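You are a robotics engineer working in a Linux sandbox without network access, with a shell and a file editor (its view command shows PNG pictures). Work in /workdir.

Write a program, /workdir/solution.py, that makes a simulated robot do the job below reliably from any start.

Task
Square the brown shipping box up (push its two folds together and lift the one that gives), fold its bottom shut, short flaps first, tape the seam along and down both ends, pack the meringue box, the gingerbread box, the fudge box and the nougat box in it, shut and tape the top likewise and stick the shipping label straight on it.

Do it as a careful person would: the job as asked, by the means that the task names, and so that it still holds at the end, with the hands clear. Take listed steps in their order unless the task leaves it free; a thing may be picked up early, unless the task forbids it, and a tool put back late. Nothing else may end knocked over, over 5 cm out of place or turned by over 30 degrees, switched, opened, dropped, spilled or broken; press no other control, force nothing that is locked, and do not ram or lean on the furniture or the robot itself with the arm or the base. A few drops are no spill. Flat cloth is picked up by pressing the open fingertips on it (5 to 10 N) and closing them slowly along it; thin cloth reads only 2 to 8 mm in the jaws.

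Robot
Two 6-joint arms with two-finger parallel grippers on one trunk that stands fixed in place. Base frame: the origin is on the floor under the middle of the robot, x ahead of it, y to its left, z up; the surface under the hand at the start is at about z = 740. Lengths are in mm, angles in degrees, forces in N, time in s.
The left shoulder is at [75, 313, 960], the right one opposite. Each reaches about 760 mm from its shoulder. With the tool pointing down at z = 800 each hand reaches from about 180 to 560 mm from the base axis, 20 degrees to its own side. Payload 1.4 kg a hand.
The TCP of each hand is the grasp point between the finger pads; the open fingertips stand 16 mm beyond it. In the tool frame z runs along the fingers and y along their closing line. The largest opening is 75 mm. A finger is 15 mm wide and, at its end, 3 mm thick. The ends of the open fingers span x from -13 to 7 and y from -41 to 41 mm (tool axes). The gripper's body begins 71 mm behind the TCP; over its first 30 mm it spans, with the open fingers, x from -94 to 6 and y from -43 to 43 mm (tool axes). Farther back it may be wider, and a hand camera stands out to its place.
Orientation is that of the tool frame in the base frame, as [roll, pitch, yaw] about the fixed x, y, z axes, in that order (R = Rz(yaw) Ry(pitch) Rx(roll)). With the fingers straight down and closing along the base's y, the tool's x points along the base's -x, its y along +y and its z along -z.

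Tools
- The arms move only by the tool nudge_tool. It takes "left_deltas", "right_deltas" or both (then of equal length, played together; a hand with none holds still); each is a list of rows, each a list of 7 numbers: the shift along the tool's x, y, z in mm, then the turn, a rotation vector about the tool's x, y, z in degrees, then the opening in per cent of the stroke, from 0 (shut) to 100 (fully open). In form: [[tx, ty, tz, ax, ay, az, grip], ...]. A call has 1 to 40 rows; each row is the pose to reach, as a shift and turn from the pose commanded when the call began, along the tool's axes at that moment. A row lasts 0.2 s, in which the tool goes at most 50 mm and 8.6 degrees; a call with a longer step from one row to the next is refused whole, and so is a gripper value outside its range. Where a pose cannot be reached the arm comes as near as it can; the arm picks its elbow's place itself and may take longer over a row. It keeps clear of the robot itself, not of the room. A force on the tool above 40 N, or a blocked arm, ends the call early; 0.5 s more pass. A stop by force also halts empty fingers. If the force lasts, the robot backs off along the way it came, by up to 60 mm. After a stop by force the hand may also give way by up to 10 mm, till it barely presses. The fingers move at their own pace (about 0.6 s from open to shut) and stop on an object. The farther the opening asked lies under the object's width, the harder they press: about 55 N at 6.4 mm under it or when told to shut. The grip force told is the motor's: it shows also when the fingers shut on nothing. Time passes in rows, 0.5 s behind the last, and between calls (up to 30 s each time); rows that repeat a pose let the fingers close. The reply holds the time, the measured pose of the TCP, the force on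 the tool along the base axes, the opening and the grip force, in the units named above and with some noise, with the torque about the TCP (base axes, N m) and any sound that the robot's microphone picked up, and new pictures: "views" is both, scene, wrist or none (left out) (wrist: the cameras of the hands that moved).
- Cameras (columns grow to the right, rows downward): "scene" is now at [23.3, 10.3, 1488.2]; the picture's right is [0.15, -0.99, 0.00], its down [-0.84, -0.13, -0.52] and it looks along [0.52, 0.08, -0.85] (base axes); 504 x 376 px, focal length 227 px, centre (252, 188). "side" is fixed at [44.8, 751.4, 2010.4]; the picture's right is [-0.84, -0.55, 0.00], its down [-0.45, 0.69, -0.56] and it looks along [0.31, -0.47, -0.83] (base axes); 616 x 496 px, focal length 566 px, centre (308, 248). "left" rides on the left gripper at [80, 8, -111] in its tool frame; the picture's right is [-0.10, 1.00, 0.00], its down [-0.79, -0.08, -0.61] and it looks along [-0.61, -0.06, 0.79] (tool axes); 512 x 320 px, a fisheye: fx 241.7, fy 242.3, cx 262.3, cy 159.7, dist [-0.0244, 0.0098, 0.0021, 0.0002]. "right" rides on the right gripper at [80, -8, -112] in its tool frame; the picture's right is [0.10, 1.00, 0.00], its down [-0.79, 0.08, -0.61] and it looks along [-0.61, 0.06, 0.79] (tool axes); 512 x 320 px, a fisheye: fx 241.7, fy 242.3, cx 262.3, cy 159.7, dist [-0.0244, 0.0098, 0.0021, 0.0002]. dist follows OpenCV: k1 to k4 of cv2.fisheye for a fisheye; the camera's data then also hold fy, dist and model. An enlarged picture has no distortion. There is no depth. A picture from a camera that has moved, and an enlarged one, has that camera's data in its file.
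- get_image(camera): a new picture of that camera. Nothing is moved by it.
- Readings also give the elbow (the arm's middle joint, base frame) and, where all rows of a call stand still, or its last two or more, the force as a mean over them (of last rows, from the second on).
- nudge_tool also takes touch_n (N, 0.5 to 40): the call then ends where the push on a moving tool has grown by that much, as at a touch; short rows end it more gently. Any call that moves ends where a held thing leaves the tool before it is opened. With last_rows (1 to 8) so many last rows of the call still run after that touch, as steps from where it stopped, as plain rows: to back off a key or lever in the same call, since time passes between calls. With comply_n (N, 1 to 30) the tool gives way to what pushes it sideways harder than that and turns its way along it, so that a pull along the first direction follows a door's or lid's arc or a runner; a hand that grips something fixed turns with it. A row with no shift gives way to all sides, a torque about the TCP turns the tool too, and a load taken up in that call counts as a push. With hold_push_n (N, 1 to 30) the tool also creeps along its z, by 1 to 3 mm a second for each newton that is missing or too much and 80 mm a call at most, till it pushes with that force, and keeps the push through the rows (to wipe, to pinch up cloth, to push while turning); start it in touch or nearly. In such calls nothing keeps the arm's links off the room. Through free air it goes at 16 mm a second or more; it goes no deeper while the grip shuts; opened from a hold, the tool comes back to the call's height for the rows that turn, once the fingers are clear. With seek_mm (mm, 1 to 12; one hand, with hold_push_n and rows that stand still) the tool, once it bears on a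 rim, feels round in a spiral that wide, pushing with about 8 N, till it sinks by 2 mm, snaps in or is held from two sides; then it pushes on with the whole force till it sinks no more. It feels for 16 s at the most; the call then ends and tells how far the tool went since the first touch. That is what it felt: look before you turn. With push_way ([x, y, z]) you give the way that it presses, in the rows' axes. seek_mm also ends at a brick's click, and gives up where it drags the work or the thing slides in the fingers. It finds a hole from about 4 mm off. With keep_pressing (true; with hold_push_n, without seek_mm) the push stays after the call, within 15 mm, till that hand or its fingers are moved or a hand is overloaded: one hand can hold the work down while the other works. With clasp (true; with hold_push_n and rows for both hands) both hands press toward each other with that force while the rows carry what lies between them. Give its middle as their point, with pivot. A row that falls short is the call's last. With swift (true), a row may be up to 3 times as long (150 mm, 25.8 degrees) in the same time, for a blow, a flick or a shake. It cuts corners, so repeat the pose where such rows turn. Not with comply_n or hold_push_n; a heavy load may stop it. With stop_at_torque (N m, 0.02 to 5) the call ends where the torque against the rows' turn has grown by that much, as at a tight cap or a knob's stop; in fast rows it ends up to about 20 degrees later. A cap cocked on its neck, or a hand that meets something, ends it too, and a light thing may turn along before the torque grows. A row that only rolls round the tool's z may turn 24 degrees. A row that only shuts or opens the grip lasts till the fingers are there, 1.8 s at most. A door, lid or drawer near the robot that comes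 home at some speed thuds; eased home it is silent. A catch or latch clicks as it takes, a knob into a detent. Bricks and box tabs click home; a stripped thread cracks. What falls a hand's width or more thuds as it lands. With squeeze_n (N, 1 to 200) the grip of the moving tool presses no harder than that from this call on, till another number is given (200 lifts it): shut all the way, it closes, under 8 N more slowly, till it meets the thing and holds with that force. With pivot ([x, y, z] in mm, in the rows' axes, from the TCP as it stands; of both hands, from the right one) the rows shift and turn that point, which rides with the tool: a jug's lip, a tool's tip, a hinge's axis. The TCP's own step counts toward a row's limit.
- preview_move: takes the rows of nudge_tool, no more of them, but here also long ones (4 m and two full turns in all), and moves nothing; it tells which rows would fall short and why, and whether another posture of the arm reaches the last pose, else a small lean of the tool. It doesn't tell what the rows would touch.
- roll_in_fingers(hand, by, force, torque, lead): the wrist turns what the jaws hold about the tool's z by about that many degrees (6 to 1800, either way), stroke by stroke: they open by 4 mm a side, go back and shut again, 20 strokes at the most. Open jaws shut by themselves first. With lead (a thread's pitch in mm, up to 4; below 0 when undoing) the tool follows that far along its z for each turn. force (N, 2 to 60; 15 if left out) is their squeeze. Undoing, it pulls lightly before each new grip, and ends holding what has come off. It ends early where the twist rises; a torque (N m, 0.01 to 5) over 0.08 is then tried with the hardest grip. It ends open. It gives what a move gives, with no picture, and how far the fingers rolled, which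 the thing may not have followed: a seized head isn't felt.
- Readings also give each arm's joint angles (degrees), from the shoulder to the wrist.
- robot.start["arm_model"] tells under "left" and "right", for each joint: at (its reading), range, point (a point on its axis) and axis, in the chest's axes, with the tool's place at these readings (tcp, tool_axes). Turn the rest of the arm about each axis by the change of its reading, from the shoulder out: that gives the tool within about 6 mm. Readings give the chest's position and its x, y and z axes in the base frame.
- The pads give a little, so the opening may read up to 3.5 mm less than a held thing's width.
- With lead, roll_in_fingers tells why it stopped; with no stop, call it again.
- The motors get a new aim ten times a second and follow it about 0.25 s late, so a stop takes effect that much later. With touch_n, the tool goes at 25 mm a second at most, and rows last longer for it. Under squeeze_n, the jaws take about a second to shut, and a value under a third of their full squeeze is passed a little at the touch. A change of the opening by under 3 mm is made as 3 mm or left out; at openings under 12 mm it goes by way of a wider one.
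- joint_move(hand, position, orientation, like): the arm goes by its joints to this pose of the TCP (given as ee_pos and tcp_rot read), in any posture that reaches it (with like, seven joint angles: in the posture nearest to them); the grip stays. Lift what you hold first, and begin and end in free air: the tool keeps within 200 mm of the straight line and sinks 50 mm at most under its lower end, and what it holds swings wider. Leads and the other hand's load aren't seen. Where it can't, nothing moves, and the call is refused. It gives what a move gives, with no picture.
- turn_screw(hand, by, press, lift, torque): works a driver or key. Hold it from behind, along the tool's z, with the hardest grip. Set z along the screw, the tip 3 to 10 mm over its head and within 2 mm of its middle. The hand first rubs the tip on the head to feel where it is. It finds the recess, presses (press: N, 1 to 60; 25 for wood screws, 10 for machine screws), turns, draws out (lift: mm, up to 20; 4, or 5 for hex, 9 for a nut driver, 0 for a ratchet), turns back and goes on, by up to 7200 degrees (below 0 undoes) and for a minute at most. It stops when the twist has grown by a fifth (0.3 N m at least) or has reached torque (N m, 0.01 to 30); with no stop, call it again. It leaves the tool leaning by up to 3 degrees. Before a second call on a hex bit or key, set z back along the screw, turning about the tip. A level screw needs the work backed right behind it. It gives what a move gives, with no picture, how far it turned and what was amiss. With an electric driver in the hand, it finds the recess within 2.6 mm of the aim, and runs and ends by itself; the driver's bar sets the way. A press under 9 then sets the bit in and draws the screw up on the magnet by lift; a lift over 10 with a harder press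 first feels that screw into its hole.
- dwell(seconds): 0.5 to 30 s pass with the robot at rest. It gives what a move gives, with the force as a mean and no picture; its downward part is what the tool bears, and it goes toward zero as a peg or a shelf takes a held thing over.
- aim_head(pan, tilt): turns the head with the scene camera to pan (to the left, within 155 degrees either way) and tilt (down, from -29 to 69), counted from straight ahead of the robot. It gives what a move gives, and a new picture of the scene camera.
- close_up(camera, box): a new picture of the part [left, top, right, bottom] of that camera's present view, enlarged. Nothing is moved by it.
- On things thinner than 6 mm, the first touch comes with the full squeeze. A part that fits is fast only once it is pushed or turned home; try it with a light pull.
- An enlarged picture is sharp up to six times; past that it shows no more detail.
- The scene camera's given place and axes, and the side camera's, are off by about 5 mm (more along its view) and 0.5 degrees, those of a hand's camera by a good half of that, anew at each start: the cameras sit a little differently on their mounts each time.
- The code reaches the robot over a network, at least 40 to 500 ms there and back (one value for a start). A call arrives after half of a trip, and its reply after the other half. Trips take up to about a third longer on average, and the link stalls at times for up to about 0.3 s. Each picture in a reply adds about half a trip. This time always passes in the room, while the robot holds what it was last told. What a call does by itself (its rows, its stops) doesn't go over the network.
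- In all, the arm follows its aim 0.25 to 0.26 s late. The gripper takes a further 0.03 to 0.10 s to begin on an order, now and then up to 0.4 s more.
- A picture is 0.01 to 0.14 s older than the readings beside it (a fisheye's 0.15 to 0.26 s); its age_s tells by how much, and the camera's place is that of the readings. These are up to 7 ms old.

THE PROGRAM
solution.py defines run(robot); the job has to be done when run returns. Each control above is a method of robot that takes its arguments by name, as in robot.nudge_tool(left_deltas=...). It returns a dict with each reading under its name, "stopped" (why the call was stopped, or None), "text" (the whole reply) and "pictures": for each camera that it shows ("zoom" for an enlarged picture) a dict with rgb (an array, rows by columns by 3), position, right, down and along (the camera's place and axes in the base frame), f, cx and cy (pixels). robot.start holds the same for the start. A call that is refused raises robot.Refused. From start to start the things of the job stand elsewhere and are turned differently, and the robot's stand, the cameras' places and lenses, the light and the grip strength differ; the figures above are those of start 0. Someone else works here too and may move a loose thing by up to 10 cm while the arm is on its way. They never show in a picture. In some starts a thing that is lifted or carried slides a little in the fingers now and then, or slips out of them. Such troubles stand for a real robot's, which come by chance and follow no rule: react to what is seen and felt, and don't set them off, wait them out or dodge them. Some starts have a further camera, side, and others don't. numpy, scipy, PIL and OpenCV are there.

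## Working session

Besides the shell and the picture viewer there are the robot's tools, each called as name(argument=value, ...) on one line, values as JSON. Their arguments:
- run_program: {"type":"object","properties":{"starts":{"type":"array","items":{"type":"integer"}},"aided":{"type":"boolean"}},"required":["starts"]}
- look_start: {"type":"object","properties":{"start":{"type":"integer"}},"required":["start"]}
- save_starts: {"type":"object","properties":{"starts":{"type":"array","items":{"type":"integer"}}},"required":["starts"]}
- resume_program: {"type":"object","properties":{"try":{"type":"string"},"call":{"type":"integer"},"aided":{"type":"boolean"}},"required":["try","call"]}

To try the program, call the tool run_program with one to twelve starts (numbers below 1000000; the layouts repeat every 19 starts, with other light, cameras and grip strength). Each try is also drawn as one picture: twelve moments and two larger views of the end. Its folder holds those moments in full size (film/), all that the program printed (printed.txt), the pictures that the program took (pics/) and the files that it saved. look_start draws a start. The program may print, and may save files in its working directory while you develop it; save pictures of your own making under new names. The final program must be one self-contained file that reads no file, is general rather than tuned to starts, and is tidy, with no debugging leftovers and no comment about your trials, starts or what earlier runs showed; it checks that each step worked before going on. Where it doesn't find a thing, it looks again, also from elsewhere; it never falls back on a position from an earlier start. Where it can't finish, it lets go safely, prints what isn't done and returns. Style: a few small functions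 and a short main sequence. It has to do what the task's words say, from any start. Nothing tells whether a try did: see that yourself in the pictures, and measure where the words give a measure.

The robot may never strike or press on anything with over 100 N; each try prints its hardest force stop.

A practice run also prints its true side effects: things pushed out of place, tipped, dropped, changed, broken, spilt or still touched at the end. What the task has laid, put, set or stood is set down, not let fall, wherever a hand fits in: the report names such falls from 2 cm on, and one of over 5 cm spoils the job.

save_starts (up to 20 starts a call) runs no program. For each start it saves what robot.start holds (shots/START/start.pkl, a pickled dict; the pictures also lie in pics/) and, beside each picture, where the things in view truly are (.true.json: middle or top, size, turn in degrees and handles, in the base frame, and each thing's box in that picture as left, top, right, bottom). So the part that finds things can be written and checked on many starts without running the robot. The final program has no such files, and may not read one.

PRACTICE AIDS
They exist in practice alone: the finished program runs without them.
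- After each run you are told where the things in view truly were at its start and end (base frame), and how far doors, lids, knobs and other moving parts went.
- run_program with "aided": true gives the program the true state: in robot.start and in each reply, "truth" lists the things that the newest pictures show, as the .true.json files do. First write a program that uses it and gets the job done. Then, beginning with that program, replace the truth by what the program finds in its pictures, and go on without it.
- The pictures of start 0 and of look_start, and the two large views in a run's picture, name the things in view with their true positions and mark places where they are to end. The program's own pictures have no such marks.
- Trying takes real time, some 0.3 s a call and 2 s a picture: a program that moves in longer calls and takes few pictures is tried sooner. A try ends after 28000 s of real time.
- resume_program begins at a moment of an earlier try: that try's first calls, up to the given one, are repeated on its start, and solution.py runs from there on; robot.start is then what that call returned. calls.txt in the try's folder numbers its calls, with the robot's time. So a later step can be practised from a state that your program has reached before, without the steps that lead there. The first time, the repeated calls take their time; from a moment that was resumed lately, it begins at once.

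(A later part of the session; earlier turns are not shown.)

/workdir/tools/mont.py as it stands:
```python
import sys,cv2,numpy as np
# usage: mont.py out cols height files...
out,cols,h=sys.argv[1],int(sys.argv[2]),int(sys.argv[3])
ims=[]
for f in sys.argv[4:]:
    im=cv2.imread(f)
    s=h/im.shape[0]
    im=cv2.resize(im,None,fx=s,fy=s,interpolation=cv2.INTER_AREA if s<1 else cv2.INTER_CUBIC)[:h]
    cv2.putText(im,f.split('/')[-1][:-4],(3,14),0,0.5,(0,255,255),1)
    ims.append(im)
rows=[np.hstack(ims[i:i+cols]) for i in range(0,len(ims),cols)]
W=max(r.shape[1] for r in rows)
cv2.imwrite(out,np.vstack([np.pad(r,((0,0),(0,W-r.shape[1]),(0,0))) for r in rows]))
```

```bash
cd /workdir; cat src/h_gun.py src/i_tape.py src/g_flaps.py
```

```text
# ---------------------------------------------------------------- the tape gun

GUN_BALLS = [(-48, 0, 0, 22), (-10, 0, 0, 22), (30, 0, 0, 22), (*ROLL, 60), (185, -10, 0, 36), (*ROLLER, 28)]
WIELD = hand((45, 0, -10), 0, 88, 180)                # the right hand's grasp for taping
VISE = turn(X, 180) @ hand((0, 0, -10), 0, 90, 180)   # the left hand's, from the other side
SWAP = aim((330, 0, 1130), -Y, X)                     # where the grasp is changed


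def bear_gun(rig, side, grasp):
    check(17 < rig.opening(side) < 26, "the gun isn't in the fingers")
    rig.arms[side].hold(GUN, grasp, GUN_BALLS, 5.3, (100, 8, 0), ROLLER)


def see_gun(rig, side):
    """Look how far the gun has slipped along the pads, between which it also rocks; returns its pose."""
    arm, shape = rig.arms[side], SHAPES[GUN]
    rig.rest()
    guess = rig.pose(side) @ inv(arm.grasp)
    edges = Edges(rig.look(*middle(guess, shape)))
    gun, fit = locate(edges, shape.lines, guess, (12, 3, 10, 0, 12, 2), shape.solids, rig.blocks())
    if fit < 0.45:
        gun, fit = locate(edges, shape.lines, guess, (25, 4, 14, 0, 45, 3), shape.solids, rig.blocks())
    log("see gun", side, (inv(guess) @ gun)[:3, 3], rotvec(inv(guess) @ gun), round(fit, 2))
    check(fit > 0.3, "the gun can't be made out in the hand")
    slip = inv(guess) @ gun
    bear_gun(rig, side, inv(frame(slip[:3, 3] * (1, 0, 1)) @ turn(Y, rotvec(slip)[1])) @ arm.grasp)
    return gun


def hand_over(rig, giver, grasp):
    """Let the other hand take the gun in the air."""
    taker = OTHER[giver]
    rig.travel({giver: SWAP @ rig.arms[giver].grasp})
    rig.settle(giver)
    T = see_gun(rig, giver) @ grasp
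    rig.grip({taker: 75})
    rig.travel({taker: T @ shift(z=-65)})
    rig.settle(taker)
    rig.move({taker: T}, 50)
    rig.settle(taker)
    rig.grip({taker: 0})
    bear_gun(rig, taker, grasp)
    rig.arms[giver].hold()
    rig.take_up()
    rig.grip({giver: 60})
    rig.move({giver: rig.goal(giver) @ shift(z=-65)}, 80)


def lift_gun(rig):
    """Pick the gun up in a grasp in which the right hand reaches its place on the table."""
    gun = find(rig, GUN)
    grasp = rig.lifting = easiest([hand((38, 0, -10), 0, pitch) for pitch in (72, 80, 62, 54)], lambda grasp: rig.trouble(
        "right", [shift(z=z) @ gun @ grasp for z in (0, 110)], rig.around(GUN), 46))
    rig.grip({"right": 46})
    rig.travel({"right": shift(z=110) @ gun @ grasp})
    T = rig.remember(GUN, confirm(rig, GUN, "right"), SHAPES[GUN]) @ grasp
    rig.move({"right": shift(z=45) @ T})
    rig.settle("right")
    rig.move({"right": T}, 50)
    rig.settle("right")
    rig.grip({"right": 0})
    bear_gun(rig, "right", grasp)
    if rig.gun_home is None:
        rig.gun_home = rig.places[GUN]
    rig.remember(GUN, rig.gun_home, SHAPES[GUN])
    rig.ease({"right": [shift(z=20) @ T, shift(-15, 0, 120) @ T]})


def hold_gun(rig, grasp):
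    """Get the gun into the right hand in this grasp, with the left hand for a vise."""
    left, right = (rig.arms[side] for side in HANDS)
    if GUN not in (left.thing, right.thing):
        lift_gun(rig)
    for _ in range(3):
        if right.thing == GUN:
            rig.travel({"right": SWAP @ right.grasp})
            see_gun(rig, "right")
            far, angle = apart(right.grasp, grasp)
            if far < 14 and angle < 9:
                return rig.park("left")
            hand_over(rig, "right", shift(min(right.grasp[0, 3] - 46, 0)) @ VISE)
        hand_over(rig, "left", grasp)
    raise Miss("the gun doesn't sit right in the hand")


def put_gun(rig):
    """Lay the gun back in its place."""
    home, arm = rig.gun_home, rig.arms["right"]
    hold_gun(rig, rig.lifting)
    T = home @ arm.grasp
    rig.travel({"right": shift(z=110) @ T})
    rig.move({"right": shift(z=22) @ T}, 100)
    rig.settle("right")
    rig.move({"right": T}, 25)
    arm.hold()
    rig.take_up()
    rig.grip({"right": 46})
    rig.move({"right": shift(z=90) @ T}, 100)
    rig.park()
    far, angle = apart(find(rig, GUN), home)
    check(far < 25 and angle < 15, "the gun doesn't lie in its place")
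    rig.gun_home = None

# ---------------------------------------------------------------- taping

# A seam frame lies on the middle of the seam: x toward the end nearer the robot, z up.
END, RIM = LONG + CARD, 12.0     # where the end walls are, and the roller's radius


def hold_shut(rig, seat, upper, lower):
    """Press both long flaps down with the left hand's two fingers; returns the seat, which shifts under that."""
    def holder(height, part=1):
        return seat @ shift(part * aside, 78, LID + height) @ turn(Y, part * lean) @ hand((0, 0, 0), -90, 62)

    aside = FLAP / 2 * (sin(upper[0]) - sin(upper[2]))
    near, far = ((SHORT - 37 + way * aside) * cos(angle) / sin(angle) for way, angle in ((1, upper[0]), (-1, upper[2])))
    lean, top = heading((75, near - far)) + 2, FLAP * cos(min(upper))
    rig.grip({"left": 75})
    rig.travel({"left": holder(85)})
    confirm(rig, BOX)
    rig.move({"left": holder(10 + top)}, 40)
    rig.settle("left")
    rig.move({"left": holder(top / 2)}, 40, {"left": -4 * Z})
    rig.move({"left": holder(top / 5, 0.3)}, 40, {"left": -12 * Z})
    rig.arms["left"].grip = 64
    rig.move({"left": holder(0, 0)}, 40, {"left": -20 * Z})
    rig.rest()
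    height = rig.pose("left")[2, 3] - seat[2, 3] - LID
    dev(rig, "shut! %.1f" % height)
    check(abs(height) < 12, "the long flaps don't go down")
    rig.move({"left": rig.pose("left")}, 30, {"left": -20 * Z - 4.5 * seat[:3, 1]})
    seat = find_box(rig, lower, SHUT)[0]
    check(abs((inv(seat) @ rig.pose("left"))[0, 3]) < 21, "a finger has missed its flap")
    return seat


def hold_down(rig, seat):
    """Press on the taped top with the left hand's tips, so that the box stays while its end is taped."""
    presser = seat @ hand((58, 15, LID + 2), -160, 62, -60)
    rig.grip({"left": 0})
    rig.travel({"left": shift(z=8) @ presser @ shift(z=-28)})
    rig.settle("left")
    rig.move({"left": presser}, 40)
    rig.bear({"left": presser}, {"left": -12 * Z})


def let_go(rig, away):
    rig.ease({"left": [rig.goal("left"), shift(z=30) @ rig.goal("left") @ shift(z=-away)]})
    rig.park("left")


def run_tape(rig, seat, upper, lower, force):
    """Roll the tape up the far end, along the seam and down the near end, and cut it there."""
    seam, arm, wall = seat @ shift(z=LID) @ turn(Z, 90), rig.arms["right"], END + RIM

    def pose(s, z, slope):
        """The hand, with the roller at (s, z) and the handle rising at this slope behind it."""
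        return seam @ aim((s, 0, z), Y, (-cos(slope), 0, -sin(slope))) @ frame(-ROLLER) @ arm.grasp

    def roller():
        return at(inv(seam) @ rig.pose("right"), arm.point)

    def note(*a):
        log(np.array(a, float), roller(), "trim", seam[:3, :3].T @ arm.trim, rig.sounds.count("rip"), rig.sounds.count("snap"), "L", at(inv(seam), rig.pose("left")[:3, 3]), *((seam[:3, :3].T @ rig.last[h + "_force"]).round() for h in HANDS))

    def bring(s, z, slope, ahead=0, down=0, within=2):
        rig.reach({"right": pose(s, z, slope)}, {"right": seam[:3, :3] @ (ahead, 0, -down)}, within=within)
        note(s, z, slope, ahead, down)

    def hover(s, z, slope):
        rig.ease({"right": pose(s, z, slope)}, 40)
        rig.settle("right")
        note(s, z, slope)

    def roll(s, z, slope, ahead=0, down=0):
        press = seam[:3, :3] @ (ahead, 0, -down)
        rig.move({"right": pose(s, z, slope)}, 30, {"right": press + arm.trim})
        note(s, z, slope, ahead, down)
        check(arm.catch_up(press, 8) < 35 and unit(press) @ seam[:3, :3] @ (roller() - (s, 0, z)) < 25,
              "the roller has left its track")

    def land(s):
        """Set the roller on the top, as near to its edge as it stays."""
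        for s in (s, s + 10):
            hover(s, RIM + 9, 97)
            bring(s, RIM, 97, 0, 2, within=3)
            bring(s, RIM, 97, 0, 6, within=3)
            if roller()[2] > 0:
                return bring(s, RIM, 97, 0, force, within=3)
            hover(far - 8, 24, 97)
        raise Miss("the roller finds no footing on the top")

    def lean_on(s, z, slope, way):
        """Press the roller on an end wall, harder and harder; returns where it feels the wall."""
        felt = []
        for ahead in (2, 4, 6, force - 2):
            bring(s, z, slope, way * ahead, within=4)
            felt.append(roller()[0] - 1.3 * way * ahead)
            if abs(felt[-1] - s) > 22:
                dev(rig, "slides!")
                rig.ease({"right": pose(s - 25 * way, z, slope)})
                raise Miss("the box slides away from the roller")
        return felt[-1]

    rig.travel({"right": pose(-wall - 35, 10, 97)})
    seat = hold_shut(rig, seat, upper, lower)
    rig.sounds = ""
    for aside in (0, 9, -9):
        seam = seat @ shift(aside, 0, LID) @ turn(Z, 90)
        hover(-wall - 22, -68, 97)
        far = lean_on(-wall, -68, 97, 1)
        for z in (-57, -46, -35, -24, -13):
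            roll(far, z, 97, force - 2)
        dev(rig, "wall1!")
        if "rip" in rig.sounds:
            break
        hover(-wall - 22, -20, 97)
    check("rip" in rig.sounds, "the tape doesn't take")
    bring(far, -8, 97, 5, within=4)
    bring(far - 1, -6, 97, 0.01, within=4)
    rig.press("left", -14 * Z)
    hover(far - 2, RIM + 9, 97)
    land(far + 31)
    for s in range(-87, 107, 12):
        roll(s, RIM, np.interp(s, (-99, -20, 50, 100), (97, 72, 55, 47)), 0, force)
        if s == -39:
            dev(rig, "mid!")
            let_go(rig, 40)
        if roller()[0] > 86:
            break
    hold_down(rig, seat)
    s += min(105 - roller()[0], 15)
    roll(s, RIM, 47, 0, force)
    bring(s, RIM + 1, 47, 0, 0.01, within=4)
    rig.press("left", -20 * Z + 4.5 * seat[:3, 1])
    hover(wall + 14, RIM + 4, 47)
    hover(wall + 12, -15, 47)
    near = lean_on(wall, -15, 47, -1)
    for z in (-27, -40, -53, -66):
        roll(near, z, 47, 2 - force)
    dev(rig, "down!")
    for slope in (53, 59):
        bring(near, -66, slope, -6, within=4)
    rig.ease({"right": [pose(wall + 30, -66, 60), pose(wall + 30, 40, 60)]}, 40)
    let_go(rig, 0)


def tape_gaps(rig, seat):
    """How many centimetres of the seam and of the near end show no tape."""
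    picture, seam = rig.look(at(seat, 30 * Z), 150), seat @ shift(z=LID) @ turn(Z, 90)
    line = [(s, 0) for s in range(-100, 105, 10)] + [(END, z) for z in (-12, -22, -32)]
    tint = tints(picture, at(seam, [[(s, y, z) for y in (-12, -8, 8, 12, -44, -36, 36, 44)] for s, z in line]))
    orange = tint[..., 0] - tint[..., 1]
    contrast = orange[:, :4].mean(1) - orange[:, 4:].mean(1)
    log("tape", (100 * contrast).round())
    return np.sum(contrast < 0.07)


def tape(rig, lower):
    """Tape the upper end; where that leaves gaps, once more and harder."""
    seat, upper = bring_box(rig, TAPING, lower, CREASED, SHUT)
    for force in (11, 14):
        hold_gun(rig, WIELD)
        run_tape(rig, seat, upper, lower, force)
        rig.park()
        seat, upper = find_box(rig, lower, SHUT, CREASED)
        if upper == SHUT and tape_gaps(rig, seat) < 2:
            return
    raise Miss("the tape has gaps")

# ---------------------------------------------------------------- the flaps

# Pinches of a long flap: its wall, how far left of its middle, and how steep.
FAR, NEAR, UPRIGHT, HOIST = (2, 84, 22), (0, 84, 22), (0, 25, 62), (2, 25, 62)


def pinching(seat, pinch, angle=0, out=0, above=0):
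    """The left hand on a long flap that is folded by this angle."""
    wall, along, pitch = pinch
    return seat @ STANDING @ flap_frame(wall, angle) @ hand(((wall - 1) * (along + out), 0, 52 + above), 90 * wall, pitch)


def shut_on_flap(rig):
    rig.grip({"left": 0})
    dev(rig, "pinch %.1f" % rig.opening("left"))
    check(1.2 < rig.opening("left") < 7, "the fingers missed the flap")


def take_flap(rig, seat, pinch, angle):
    rig.grip({"left": 36})
    rig.travel({"left": pinching(seat, pinch, angle, 15, 55)})
    rig.settle("left")
    rig.move({"left": pinching(seat, pinch, angle)}, 50)
    rig.settle("left")
    shut_on_flap(rig)


def bend(rig, seat, pinch, first):
    """Roll a pinched long flap in as far as the arm allows, and wait for its crease to set; returns that angle."""
    angle = next((a for a in range(78, 54, -4) if rig.arms["left"].strain(pinching(seat, pinch, a)) < 9), 54)
    rig.move({"left": [pinching(seat, pinch, a) for a in np.linspace(first, angle, 6)]}, 60, {"left": -5 * Z})
    rig.reach({"left": pinching(seat, pinch, angle)}, {"left": -8 * Z}, most=3)
    rig.rest(6)
    dev(rig, "bent! %d" % angle)
    return angle


def leave_flap(rig, seat, pinch, angle):
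    rig.ease({"left": pinching(seat, pinch, angle)})
    rig.grip({"left": 26})
    clear = shift(z=12 + 0.6 * angle) @ pinching(seat, pinch, angle / 2, 22 + 30 * (pinch == HOIST), 30)
    rig.move({"left": [pinching(seat, pinch, angle, 20, 24), clear]}, 100)


def drag(rig, seat, spot, pinch, angle):
    """Drag the box to a spot by its pinched flap, and let go."""
    rig.ease({"left": [shift(z=8) @ pinching(between(seat, spot, t), pinch, angle) for t in np.linspace(0, 1, 5)]}, 50)
    rig.reach({"left": pinching(spot, pinch, angle)}, most=4)
    dev(rig, "moved!")
    leave_flap(rig, spot, pinch, angle)
    rig.remember(BOX, spot, rig.shapes[BOX], [box_room()])
    rig.park()


def stand_up(rig):
    """Tip the squared box up by its upper long flap, and stand it on its other end."""
    def tipped(angle):
        upper_wall = shift(0, SHORT - 2 * SHORT * cos(skew), 2 * SHORT * sin(skew) + CARD)
        return bench @ turn(Y, angle, BRIM * X) @ upper_wall @ shift(z=-SHORT) @ turn(Y, -90)

    def forked(angle, above=0):
        return frame(pinching(tipped(angle), HOIST, 0, 0, above)[:3, 3], pinching(tipped(tilt), HOIST)[:3, :3])

    def hanging(t):
        seat, angle = between(tipped(tilt), spot, t), tilt + (90 - tilt) * t
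        seat[2, 3] = TABLE + (SHORT + CARD) * cos(angle) + BRIM * sin(angle) + 18
        return seat

    skew, bench, _ = search(rig, {0: standing(OPEN, OPEN), **{skew: lying(skew) for skew in (90, 84, 96)}})
    if skew:
        rig.remember(BOX, bench, lying(skew))
        spot, tilt = station(rig, *FOLDING, BRIM), np.interp(bench[0, 3], (450, 480), (30, 17))
        rig.grip({"left": 50})
        rig.travel({"left": shift(z=50) @ forked(0, 65)})
        confirm(rig, BOX)
        rig.move({"left": forked(0, 55)}, 100)
        rig.settle("left")
        rig.move({"left": [forked(angle) for angle in np.linspace(0, tilt, 4)]}, 60)
        rig.settle("left")
        dev(rig, "tipped")
        shut_on_flap(rig)
        rig.move({"left": [pinching(hanging(t), HOIST) for t in np.linspace(0, 1, 7)]}, 70, {"left": 1.5 * Z})
        dev(rig, "hangs!")
        drag(rig, spot, spot, HOIST, 0)
    find_box(rig, OPEN, OPEN)


def bring_box(rig, place, lower, *uppers):
    """Find the box, and drag it to a station unless it is there; returns its seat and its flaps' angles."""
    for _ in range(3):
        seat, upper = find_box(rig, lower, *uppers)
        spot, angle = station(rig, *place, seat[2, 3] - TABLE), upper[0]
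        if angle > 75 or (np.abs((spot - seat)[:2, 3]) < (18, 28)).all() and apart(seat, spot)[1] < 7:
            return seat, upper
        pinch = NEAR if angle > 25 else UPRIGHT
        take_flap(rig, seat, pinch, angle)
        drag(rig, seat, spot, pinch, angle)
    raise Miss("the box can't be brought to its place")


def fold_short(rig, lower):
    """Fold both short flaps together, so that their pushes cancel, and hold them far in till the creases set."""
    def hands(angle, gap=0):
        return {side: seat @ hand(at(STANDING @ flap_frame(wall, angle), (0, -CARD - gap, 53)) - 8 * X, 0, pitch, lean=lean)
                for side, wall, pitch, lean in (("left", 3, 67, -29), ("right", 1, 60, 29))}

    seat, upper = bring_box(rig, FOLDING, lower, OPEN, TUCKED, *LOPSIDED)
    first = max(min(upper[1::2]), 0)
    rig.grip(dict.fromkeys(HANDS, 0))
    rig.travel({side: shift(z=55) @ T for side, T in hands(first, 18).items()})
    confirm(rig, BOX)
    rig.move(hands(first, 18), 100)
    rig.settle(*HANDS)
    rig.move(hands(first), 40)
    angles = [first] + [a for a in (10, 20, 30, 45, 60, 75, 90, 105, 120, 132, 136) if a > first]
    for before, angle in zip(angles, angles[1:]):
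        swivels = {side: turn(way * seat[:3, 0], angle - before) for side, way in WAYS.items()}
        rig.move(hands(angle), 40, {side: at(swivels[side], rig.arms[side].firmer(9)) for side in HANDS})
        if angle in (30, 90, 120): dev(rig, "f%d" % angle)
    rig.rest(15)
    dev(rig, "held!")
    rig.ease(hands(96), 40)
    rig.move({side: frame(way * 60 * seat[:3, 1] + 130 * Z) @ rig.goal(side) for side, way in WAYS.items()})
    rig.park()
    check(min(find_box(rig, lower, OPEN, TUCKED, *LOPSIDED)[1][1::2]) > 68, "the short flaps don't stay in")


def crease_far(rig, seat, angle):
    """Crease the far long flap, while the right hand keeps the short flaps from jamming it."""
    holder = seat @ hand((-22, 0, DEEP - 4), 0, 60)
    rig.travel({"right": shift(z=25) @ holder @ shift(z=-100)})
    confirm(rig, BOX)
    rig.move({"right": shift(z=10) @ holder @ shift(z=-40)})
    rig.settle("right")
    rig.reach({"right": holder})
    take_flap(rig, seat, FAR, angle)
    angle = bend(rig, seat, FAR, angle)
    rig.ease({"right": shift(z=45) @ holder @ shift(z=-60)}, 120)
    rig.move({"left": pinching(seat, FAR, 0.6 * angle)}, 40, {"left": FREE})
    leave_flap(rig, seat, FAR, 0.6 * angle)
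    rig.park()


def crease_near(rig, seat, upper):
    """Crease the near long flap, while the right hand keeps the far one flat; then drag the box to where it is taped."""
    def presser(angle, gap=0, way=None):
        along, toward, pitch = way or pressing
        return seat @ hand(at(STANDING @ flap_frame(2, angle), (along, -CARD - gap, 62)), toward, pitch)

    ways = [(along, toward, pitch) for along in (-10, -25) for toward in (0, 12) for pitch in (63, 59)]
    pressing = easiest(ways, lambda way: rig.arms["right"].strain(shift(z=25) @ presser(upper[2], 0, way)))
    take_flap(rig, seat, NEAR, upper[0])
    rig.travel({"right": shift(z=25) @ presser(upper[2])})
    rig.settle("right")
    rig.move({"right": presser(upper[2])}, 40)
    for angle in np.linspace(upper[2], 90, 6):
        inward = min((90 - angle) / 2, 20)
        rig.reach({"right": presser(angle)}, {"right": -8 * (cos(inward) * Z + sin(inward) * seat[:3, 0])}, most=3, within=6)
        dev(rig, "press %d" % angle)
    rig.reach({"right": presser(90)}, {"right": -11 * Z})
    dev(rig, "flat!")
    check(apart(rig.pose("right"), presser(90))[0] < 22, "the right hand isn't on the far long flap")
    angle = bend(rig, seat, NEAR, upper[0])
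    rig.move({"right": presser(90)}, 40, {"right": -5 * Z})
    rig.ease({"right": [presser(70), presser(52, 5), presser(52, 5) @ shift(z=-80)]})
    dev(rig, "rightoff")
    rig.rest(2)
    drag(rig, seat, station(rig, *TAPING, seat[2, 3] - TABLE), NEAR, 0.6 * angle)


def fold_long(rig, lower):
    seat, upper = bring_box(rig, FOLDING, lower, TUCKED, HALF, CREASED)
    rig.grip({"right": 75})
    if upper[2] < 28:
        crease_far(rig, seat, upper[2])
        seat, upper = bring_box(rig, FOLDING, lower, TUCKED, HALF)
        check(upper[2] > 28, "the far long flap doesn't stay in")
    crease_near(rig, seat, upper)
    check(min(find_box(rig, lower, HALF, CREASED)[1]) > 28, "the near long flap doesn't stay in")
```

```bash
cd /workdir; python3 tools/mont.py view/a.png 2 440 runs/113_start55/s/0369.png runs/113_start55/s/0373.png runs/113_start55/s/0378.png runs/113_start55/s/0390.png 2>&1 | tail -1; sed -n '340,368p' runs/113_start55/calls.txt | tr '\n' ';'; ls runs/113_start55; awk '/== 7 tape/{p=1} p' runs/113_start45/log.txt | head -50 | cut -c1-330
```

```text
340 848.9 s nudge_tool;341 850.5 s dwell;342 850.9 s close_up;343 852.8 s nudge_tool;344 854.2 s nudge_tool;345 855.6 s nudge_tool;346 857.2 s dwell;347 857.8 s close_up;348 860.2 s nudge_tool;349 869.4 s nudge_tool;350 871.4 s nudge_tool;351 872.7 s nudge_tool;352 874.1 s nudge_tool;353 877.1 s nudge_tool;354 878.5 s nudge_tool;355 880.0 s nudge_tool;356 881.3 s nudge_tool;357 882.7 s nudge_tool;358 884.1 s nudge_tool;359 886.2 s nudge_tool;360 888.2 s nudge_tool;361 890.2 s nudge_tool;362 893.2 s nudge_tool;363 895.2 s nudge_tool;364 896.8 s nudge_tool;365 898.2 s nudge_tool;366 899.5 s nudge_tool;367 901.5 s nudge_tool;368 902.8 s joint_move;calls.txt
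ck
film
film.png
log.txt
pics
printed.txt
s
solution.py
== 7 tape call 537 t=1196 23:20 cpu 91
search (44, 88, 52, 88) [442.6  32.3 871. ] 67.2 0.47 0.81 (44, 88, 52, 88):1.47 (90, 90, 90, 90):1.37
flaps (36, 88, 54, 88) [442.7  32.5 871. ] 67.3 0.54
easiest 7 35 6.2
found tape gun [ 389.7 -239.2  769. ] 17.1 0.61
easiest 0  0.0
confirm tape gun [-2.4  0.5] 0.8 [-2.4  0.4] 0.8
see gun right [ 0.1  3.  -4. ] [0.  0.8 3.1] 0.81
see gun right [ 0.3  2.1 -0.3] [0.  0.2 4.2] 0.82
STOP stopped in row 3 (left hand): the arm was blocked; the commanded pose is now the measured one [] [(array([ 31.1, -18.7, 139.6, -33.2,  29.5, -89.2]), array([  0.4,  -2.8,  -2.8, -11.2,  -0.3,  -5.8]), [0.1, -0.4, 0.2])]
MISS tape stopped in row 3 (left hand): the arm was blocked; the commanded pose is now the measured one
== None withdraw call 584 t=1279 23:21 cpu 95
#585 miss! | bbf=53 bw=91 fbf=34 lbf=87 lw=89 rbf=88 rw=89 | in [444.0, 27.0, 916.0] -23.0 | tips [ 318.4   -9.1 1082.7] [ 347.1  -55.3 1132.5] | F [ 0 -1  0] [0 1 1]
STOP stopped in row 5 (left hand): the arm was blocked; the commanded pose is now the measured one [] [(array([ 31.1, -18.4, 139.3, -27.8,  29.2, -86.8]), array([  0. ,  -1.6,  -1.8, -10.2,   0. ,  -5.2]), [-0.8, 0.6, -0.2])]
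MISS withdraw stopped in row 5 (left hand): the arm was blocked; the commanded pose is now the measured one
#589 miss! | bbf=68 bw=91 fbf=34 lbf=88 lw=89 rbf=89 rw=89 | in [444.0, 28.0, 916.0] -23.0 | tips [ 314.3   -7.9 1069.8] [ 347.1  -55.3 1132.5] | F [-1  1  0] [ 0  0 -1]
STOP stopped in row 5 (left hand): the arm was blocked; the commanded pose is now the measured one [] [(array([ 31.1, -17.7, 140.1, -21.3,  29.1, -83.5]), array([-0.1, -1.7, -2. , -8.1,  0. , -3.9]), [-0.2, -0.9, -0.6])]
MISS withdraw stopped in row 5 (left hand): the arm was blocked; the commanded pose is now the measured one
#594 miss! | bbf=73 bw=91 fbf=34 lbf=88 lw=89 rbf=89 rw=89 | in [444.0, 28.0, 916.0] -23.0 | tips [ 311.5   -7.5 1065.2] [ 347.1  -55.3 1132.5] | F [-1  1  0] [0 0 0]
STOP stopped in row 5 (left hand): the arm was blocked; the commanded pose is now the measured one [] [(array([ 31.2, -17.7, 140.1, -20.4,  28.7, -83.3]), array([ 0. , -1.7, -2.1, -7.8, -0. , -3.7]), [-0.2, -0.1, -0.7])]
MISS withdraw stopped in row 5 (left hand): the arm was blocked; the commanded pose is now the measured one
#599 miss! | bbf=74 bw=91 fbf=34 lbf=88 lw=89 rbf=89 rw=89 | in [444.0, 28.0, 916.0] -23.0 | tips [ 310.4   -7.8 1064.5] [ 347.1  -55.3 1132.5] | F [0 0 0] [0 0 0]
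STOP stopped in row 5 (left hand): the arm was blocked; the commanded pose is now the measured one [] [(array([ 31.2, -17.7, 140.2, -19.7,  28.3, -83.3]), array([ 0.1, -1.7, -2. , -7.4, -0.3, -3.7]), [-0.7, -0.6, 0.4])]
MISS withdraw stopped in row 5 (left hand): the arm was blocked; the commanded pose is now the measured one
#604 miss! | bbf=75 bw=91 fbf=34 lbf=89 lw=89 rbf=89 rw=89 | in [444.0, 28.0, 916.0] -23.0 | tips [ 310.    -7.8 1064.2] [ 347.1  -55.3 1132.5] | F [ 0 -1  0] [1 0 0]
search (44, 88, 52, 88) [443.   33.3 871. ] 67.4 0.46 0.82 (44, 88, 52, 88):1.46 (90, 90, 90, 90):1.37
flaps (36, 88, 54, 88) [443.1  33.5 871. ] 67.3 0.52
easiest 7 35 6.2
settle left 1 6 [-0.1  0.3  0.3  0.3 -0.2  1.1] [ 0.2 -0.6  1.5 -1.1  0.6 -1.1]
see gun left [-2.8  0.8 -1.2] [ 0.  -0.5 -2.1] 0.76
see gun right [-0.4  2.7 -0.5] [-0.   0.5  3. ] 0.82
confirm shipping box [1.  0.6] 0.51 [1.1 0.6] 0.51
   gun [ 657.1  -54.1 1156.7] [593.9 -27.5 935.6] box [443.1  33.5 871. ] [{'centre': [626.0, -67.0, 1048.0], 'yaw': 159.0, 'tilt': 90, 'handles': [[624.0, -65.0, 1143.0]]}]
#649 shut! -3.4 | bbf=55 bw=91 fbf=80 ftf=-2 lbf=89 lw=89 rbf=89 | in [448.0, 37.0, 915.0] -23.0 | tips [358.3  54.2 920.1] [ 654.3  -43.1 1111.7] | F [ 0  0 24] [ 9  3 -3]
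search (90, 90, 90, 90) [446.9  41.8 871. ] 67.0 0.46 0.97 (90, 90, 90, 90):1.46
flaps (90, 90, 90, 90) [449.6  40.3 871. ] 67.4 0.47
MISS tape a finger has missed its flap
== None withdraw call 651 t=1404 23:23 cpu 99
   gun [ 657.2  -54.1 1156. ] [593.6 -27.5 935. ] box [449.6  40.3 871. ] [{'centre': [626.0, -67.0, 1048.0], 'yaw': 159.0, 'tilt': 90, 'handles': [[624.0, -65.0, 1143.0]]}]
#652 miss! | bbf=55 bw=91 fbf=80 ftf=-2 lbf=89 lw=89 rbf=89 | in [448.0, 37.0, 915.0] -23.0 | tips [359.7  51.5 923.9] [ 654.3  -43.1 1111. ] | F [ 0  0 22] [10  2 -3]
STOP None ['right hand out of reach, approached as far as the arm can: row 3 (row 3: the arm is stretched; short by 4.0 mm and 1.0 degrees)'] [(array([ 8.5, 61.2, 23.5, 16.3, 32.3,  3.5]), array([-0.6, -1.9,  4.7, -5.4, -0.1,  2.4]), [-7.2, -1.6, -3.8])]
MISS withdraw an arm can't get there
   gun [ 655.4  -54.6 1165.7] [591.9 -27.5 944.7] box [449.6  40.3 871. ] [{'centre': [637.0, -66.0, 1035.0], 'yaw': 168.0, 'tilt': 87, 'handles': [[641.0, -63.0, 1130.0]]}]
#659 miss! | bbf=53 bw=90 fbf=46 lbf=87 rbf=88 rw=90 | in [450.0, 38.0, 916.0] -25.0 | tips [258.9 483.1 997.3] [ 652.5  -43.5 1120.7] | F [5 4 4] [ 4  1 -2]
UNREACH 1  3 [ 8.5 61.3 18.2 17.5 32.4  3.7]
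UNREACH 2  3 [ 8.5 61.8 18.2 18.2 32.3  3.7]
UNREACH 3  4 [ 8.6 62.5 17.8 19.2 32.3  3.6]
STOP stopped in row 16 (right hand): the arm was blocked; the commanded pose is now the measured one [] [(array([-35.,   0.,  85.,  10.,  60.,   0.]), array([-0.3, -2. , -4.4, -4.3,  0.4, -1.4]), [-4.9, 3.5, -10.6])]
MISS withdraw stopped in row 16 (right hand): the arm was blocked; the commanded pose is now the measured one
   gun [ 480.2 -506.1 1260.8] [ 476.9 -452.9 1035.5] box [449.6  40.3 871. ] [{'centre': [452.0, -507.0, 1070.0], 'yaw': 129.0, 'tilt': 78, 'handles': [[471.0, -512.0, 1163.0]]}]
```

View /workdir/view/a.png

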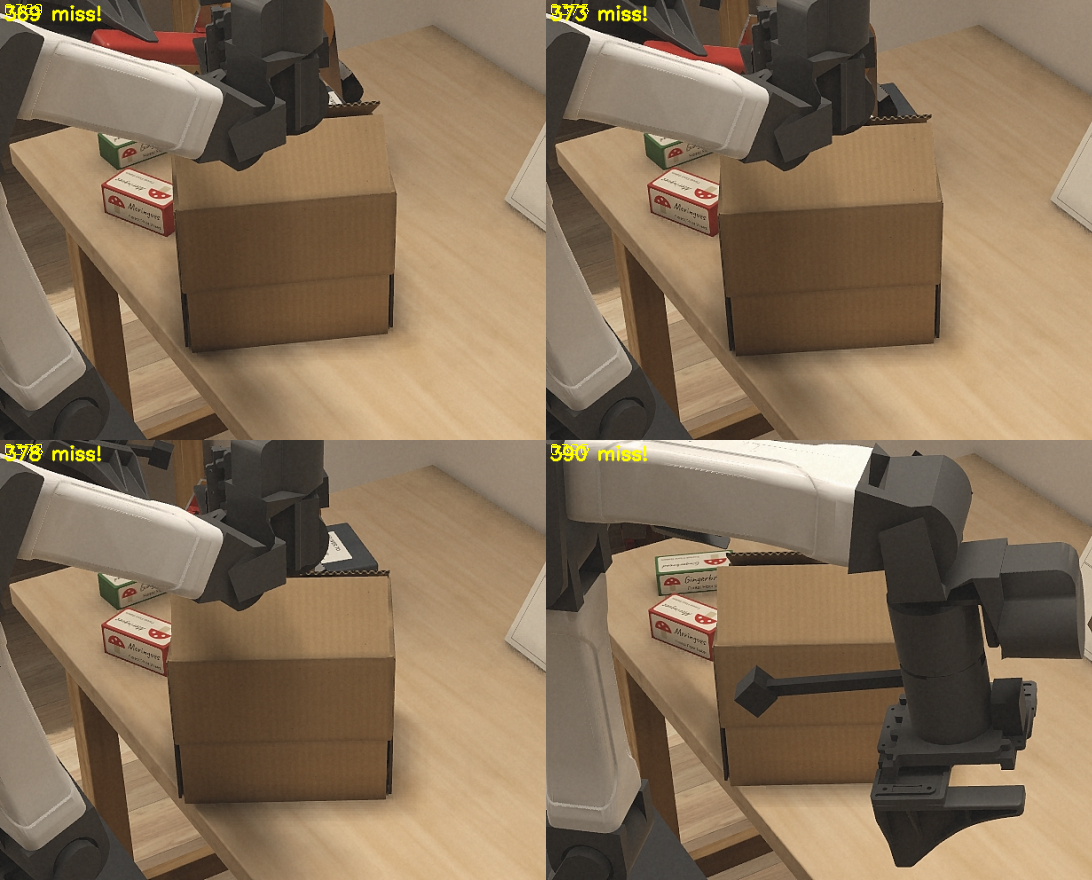

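```bash
cd /workdir; awk '/== 8 put/{p=1} p' runs/113_start51/log.txt | head -14 | cut -c1-330
```

```text
== 8 put_gun call 484 t=975 23:18 cpu 65
see gun right [-3.2  1.1 -1. ] [-0.  -0.7 -2.9] 0.74
see gun right [ 2.7 -0.6 -1.1] [ 0.  -0.   2.6] 0.76
STOP stopped in row 5 (left hand): the arm was blocked; the commanded pose is now the measured one [] [(array([ 31. , -18.5, 140.4, -33.1,  31. , -94.2]), array([ 0.5, -2.3, -3. , -9.4,  0.4, -4.9]), [0.3, -0.4, -0.7]), (array([ 27.9,  -8.1, 133. , -35.5,  31.3, -90.5]), array([-0.5,  0.8,  0.7,  0.5, -0.9,  0.3]), [-0.3, -1.0, 
MISS put_gun stopped in row 5 (left hand): the arm was blocked; the commanded pose is now the measured one
== None withdraw call 507 t=1017 23:19 cpu 66
#508 miss! | bbf=90 bw=92 fbf=90 lbf=90 lw=88 rbf=90 rw=88 | in [426.0, -4.0, 916.0] -24.0 | tips [ 334.5   -8.4 1125.3] [ 380.    11.2 1129.5] | F [1 1 0] [ 0 -1  0]
settle left 1 8 [ 0.1  0.5  0.1  0.7 -0.2  1.3] [ 0.7  1.4  1.2 -1.   1.  -1.5]
see gun left [-2.5 -0.6  0.5] [-0.  -0.8 -2.9] 0.75
see gun right [-3.7 -0.  -0.4] [-0.   0.2  0.6] 0.75
found tape gun [ 320.3 -315.6  769. ] -0.3 0.65
== 9 turn_over call 550 t=1107 23:20 cpu 67
search 0 [443.8  -7.1 871. ] 66.9 0.44 0.88 0:1.44 1:1.22
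tape [55. 52. 51. 54. 53. 53. 54. 53. 53. 53. 52. 52. 50. 53. 51. 52. 50. 50. 49. 49. 49. 43. 40. 40.]
```

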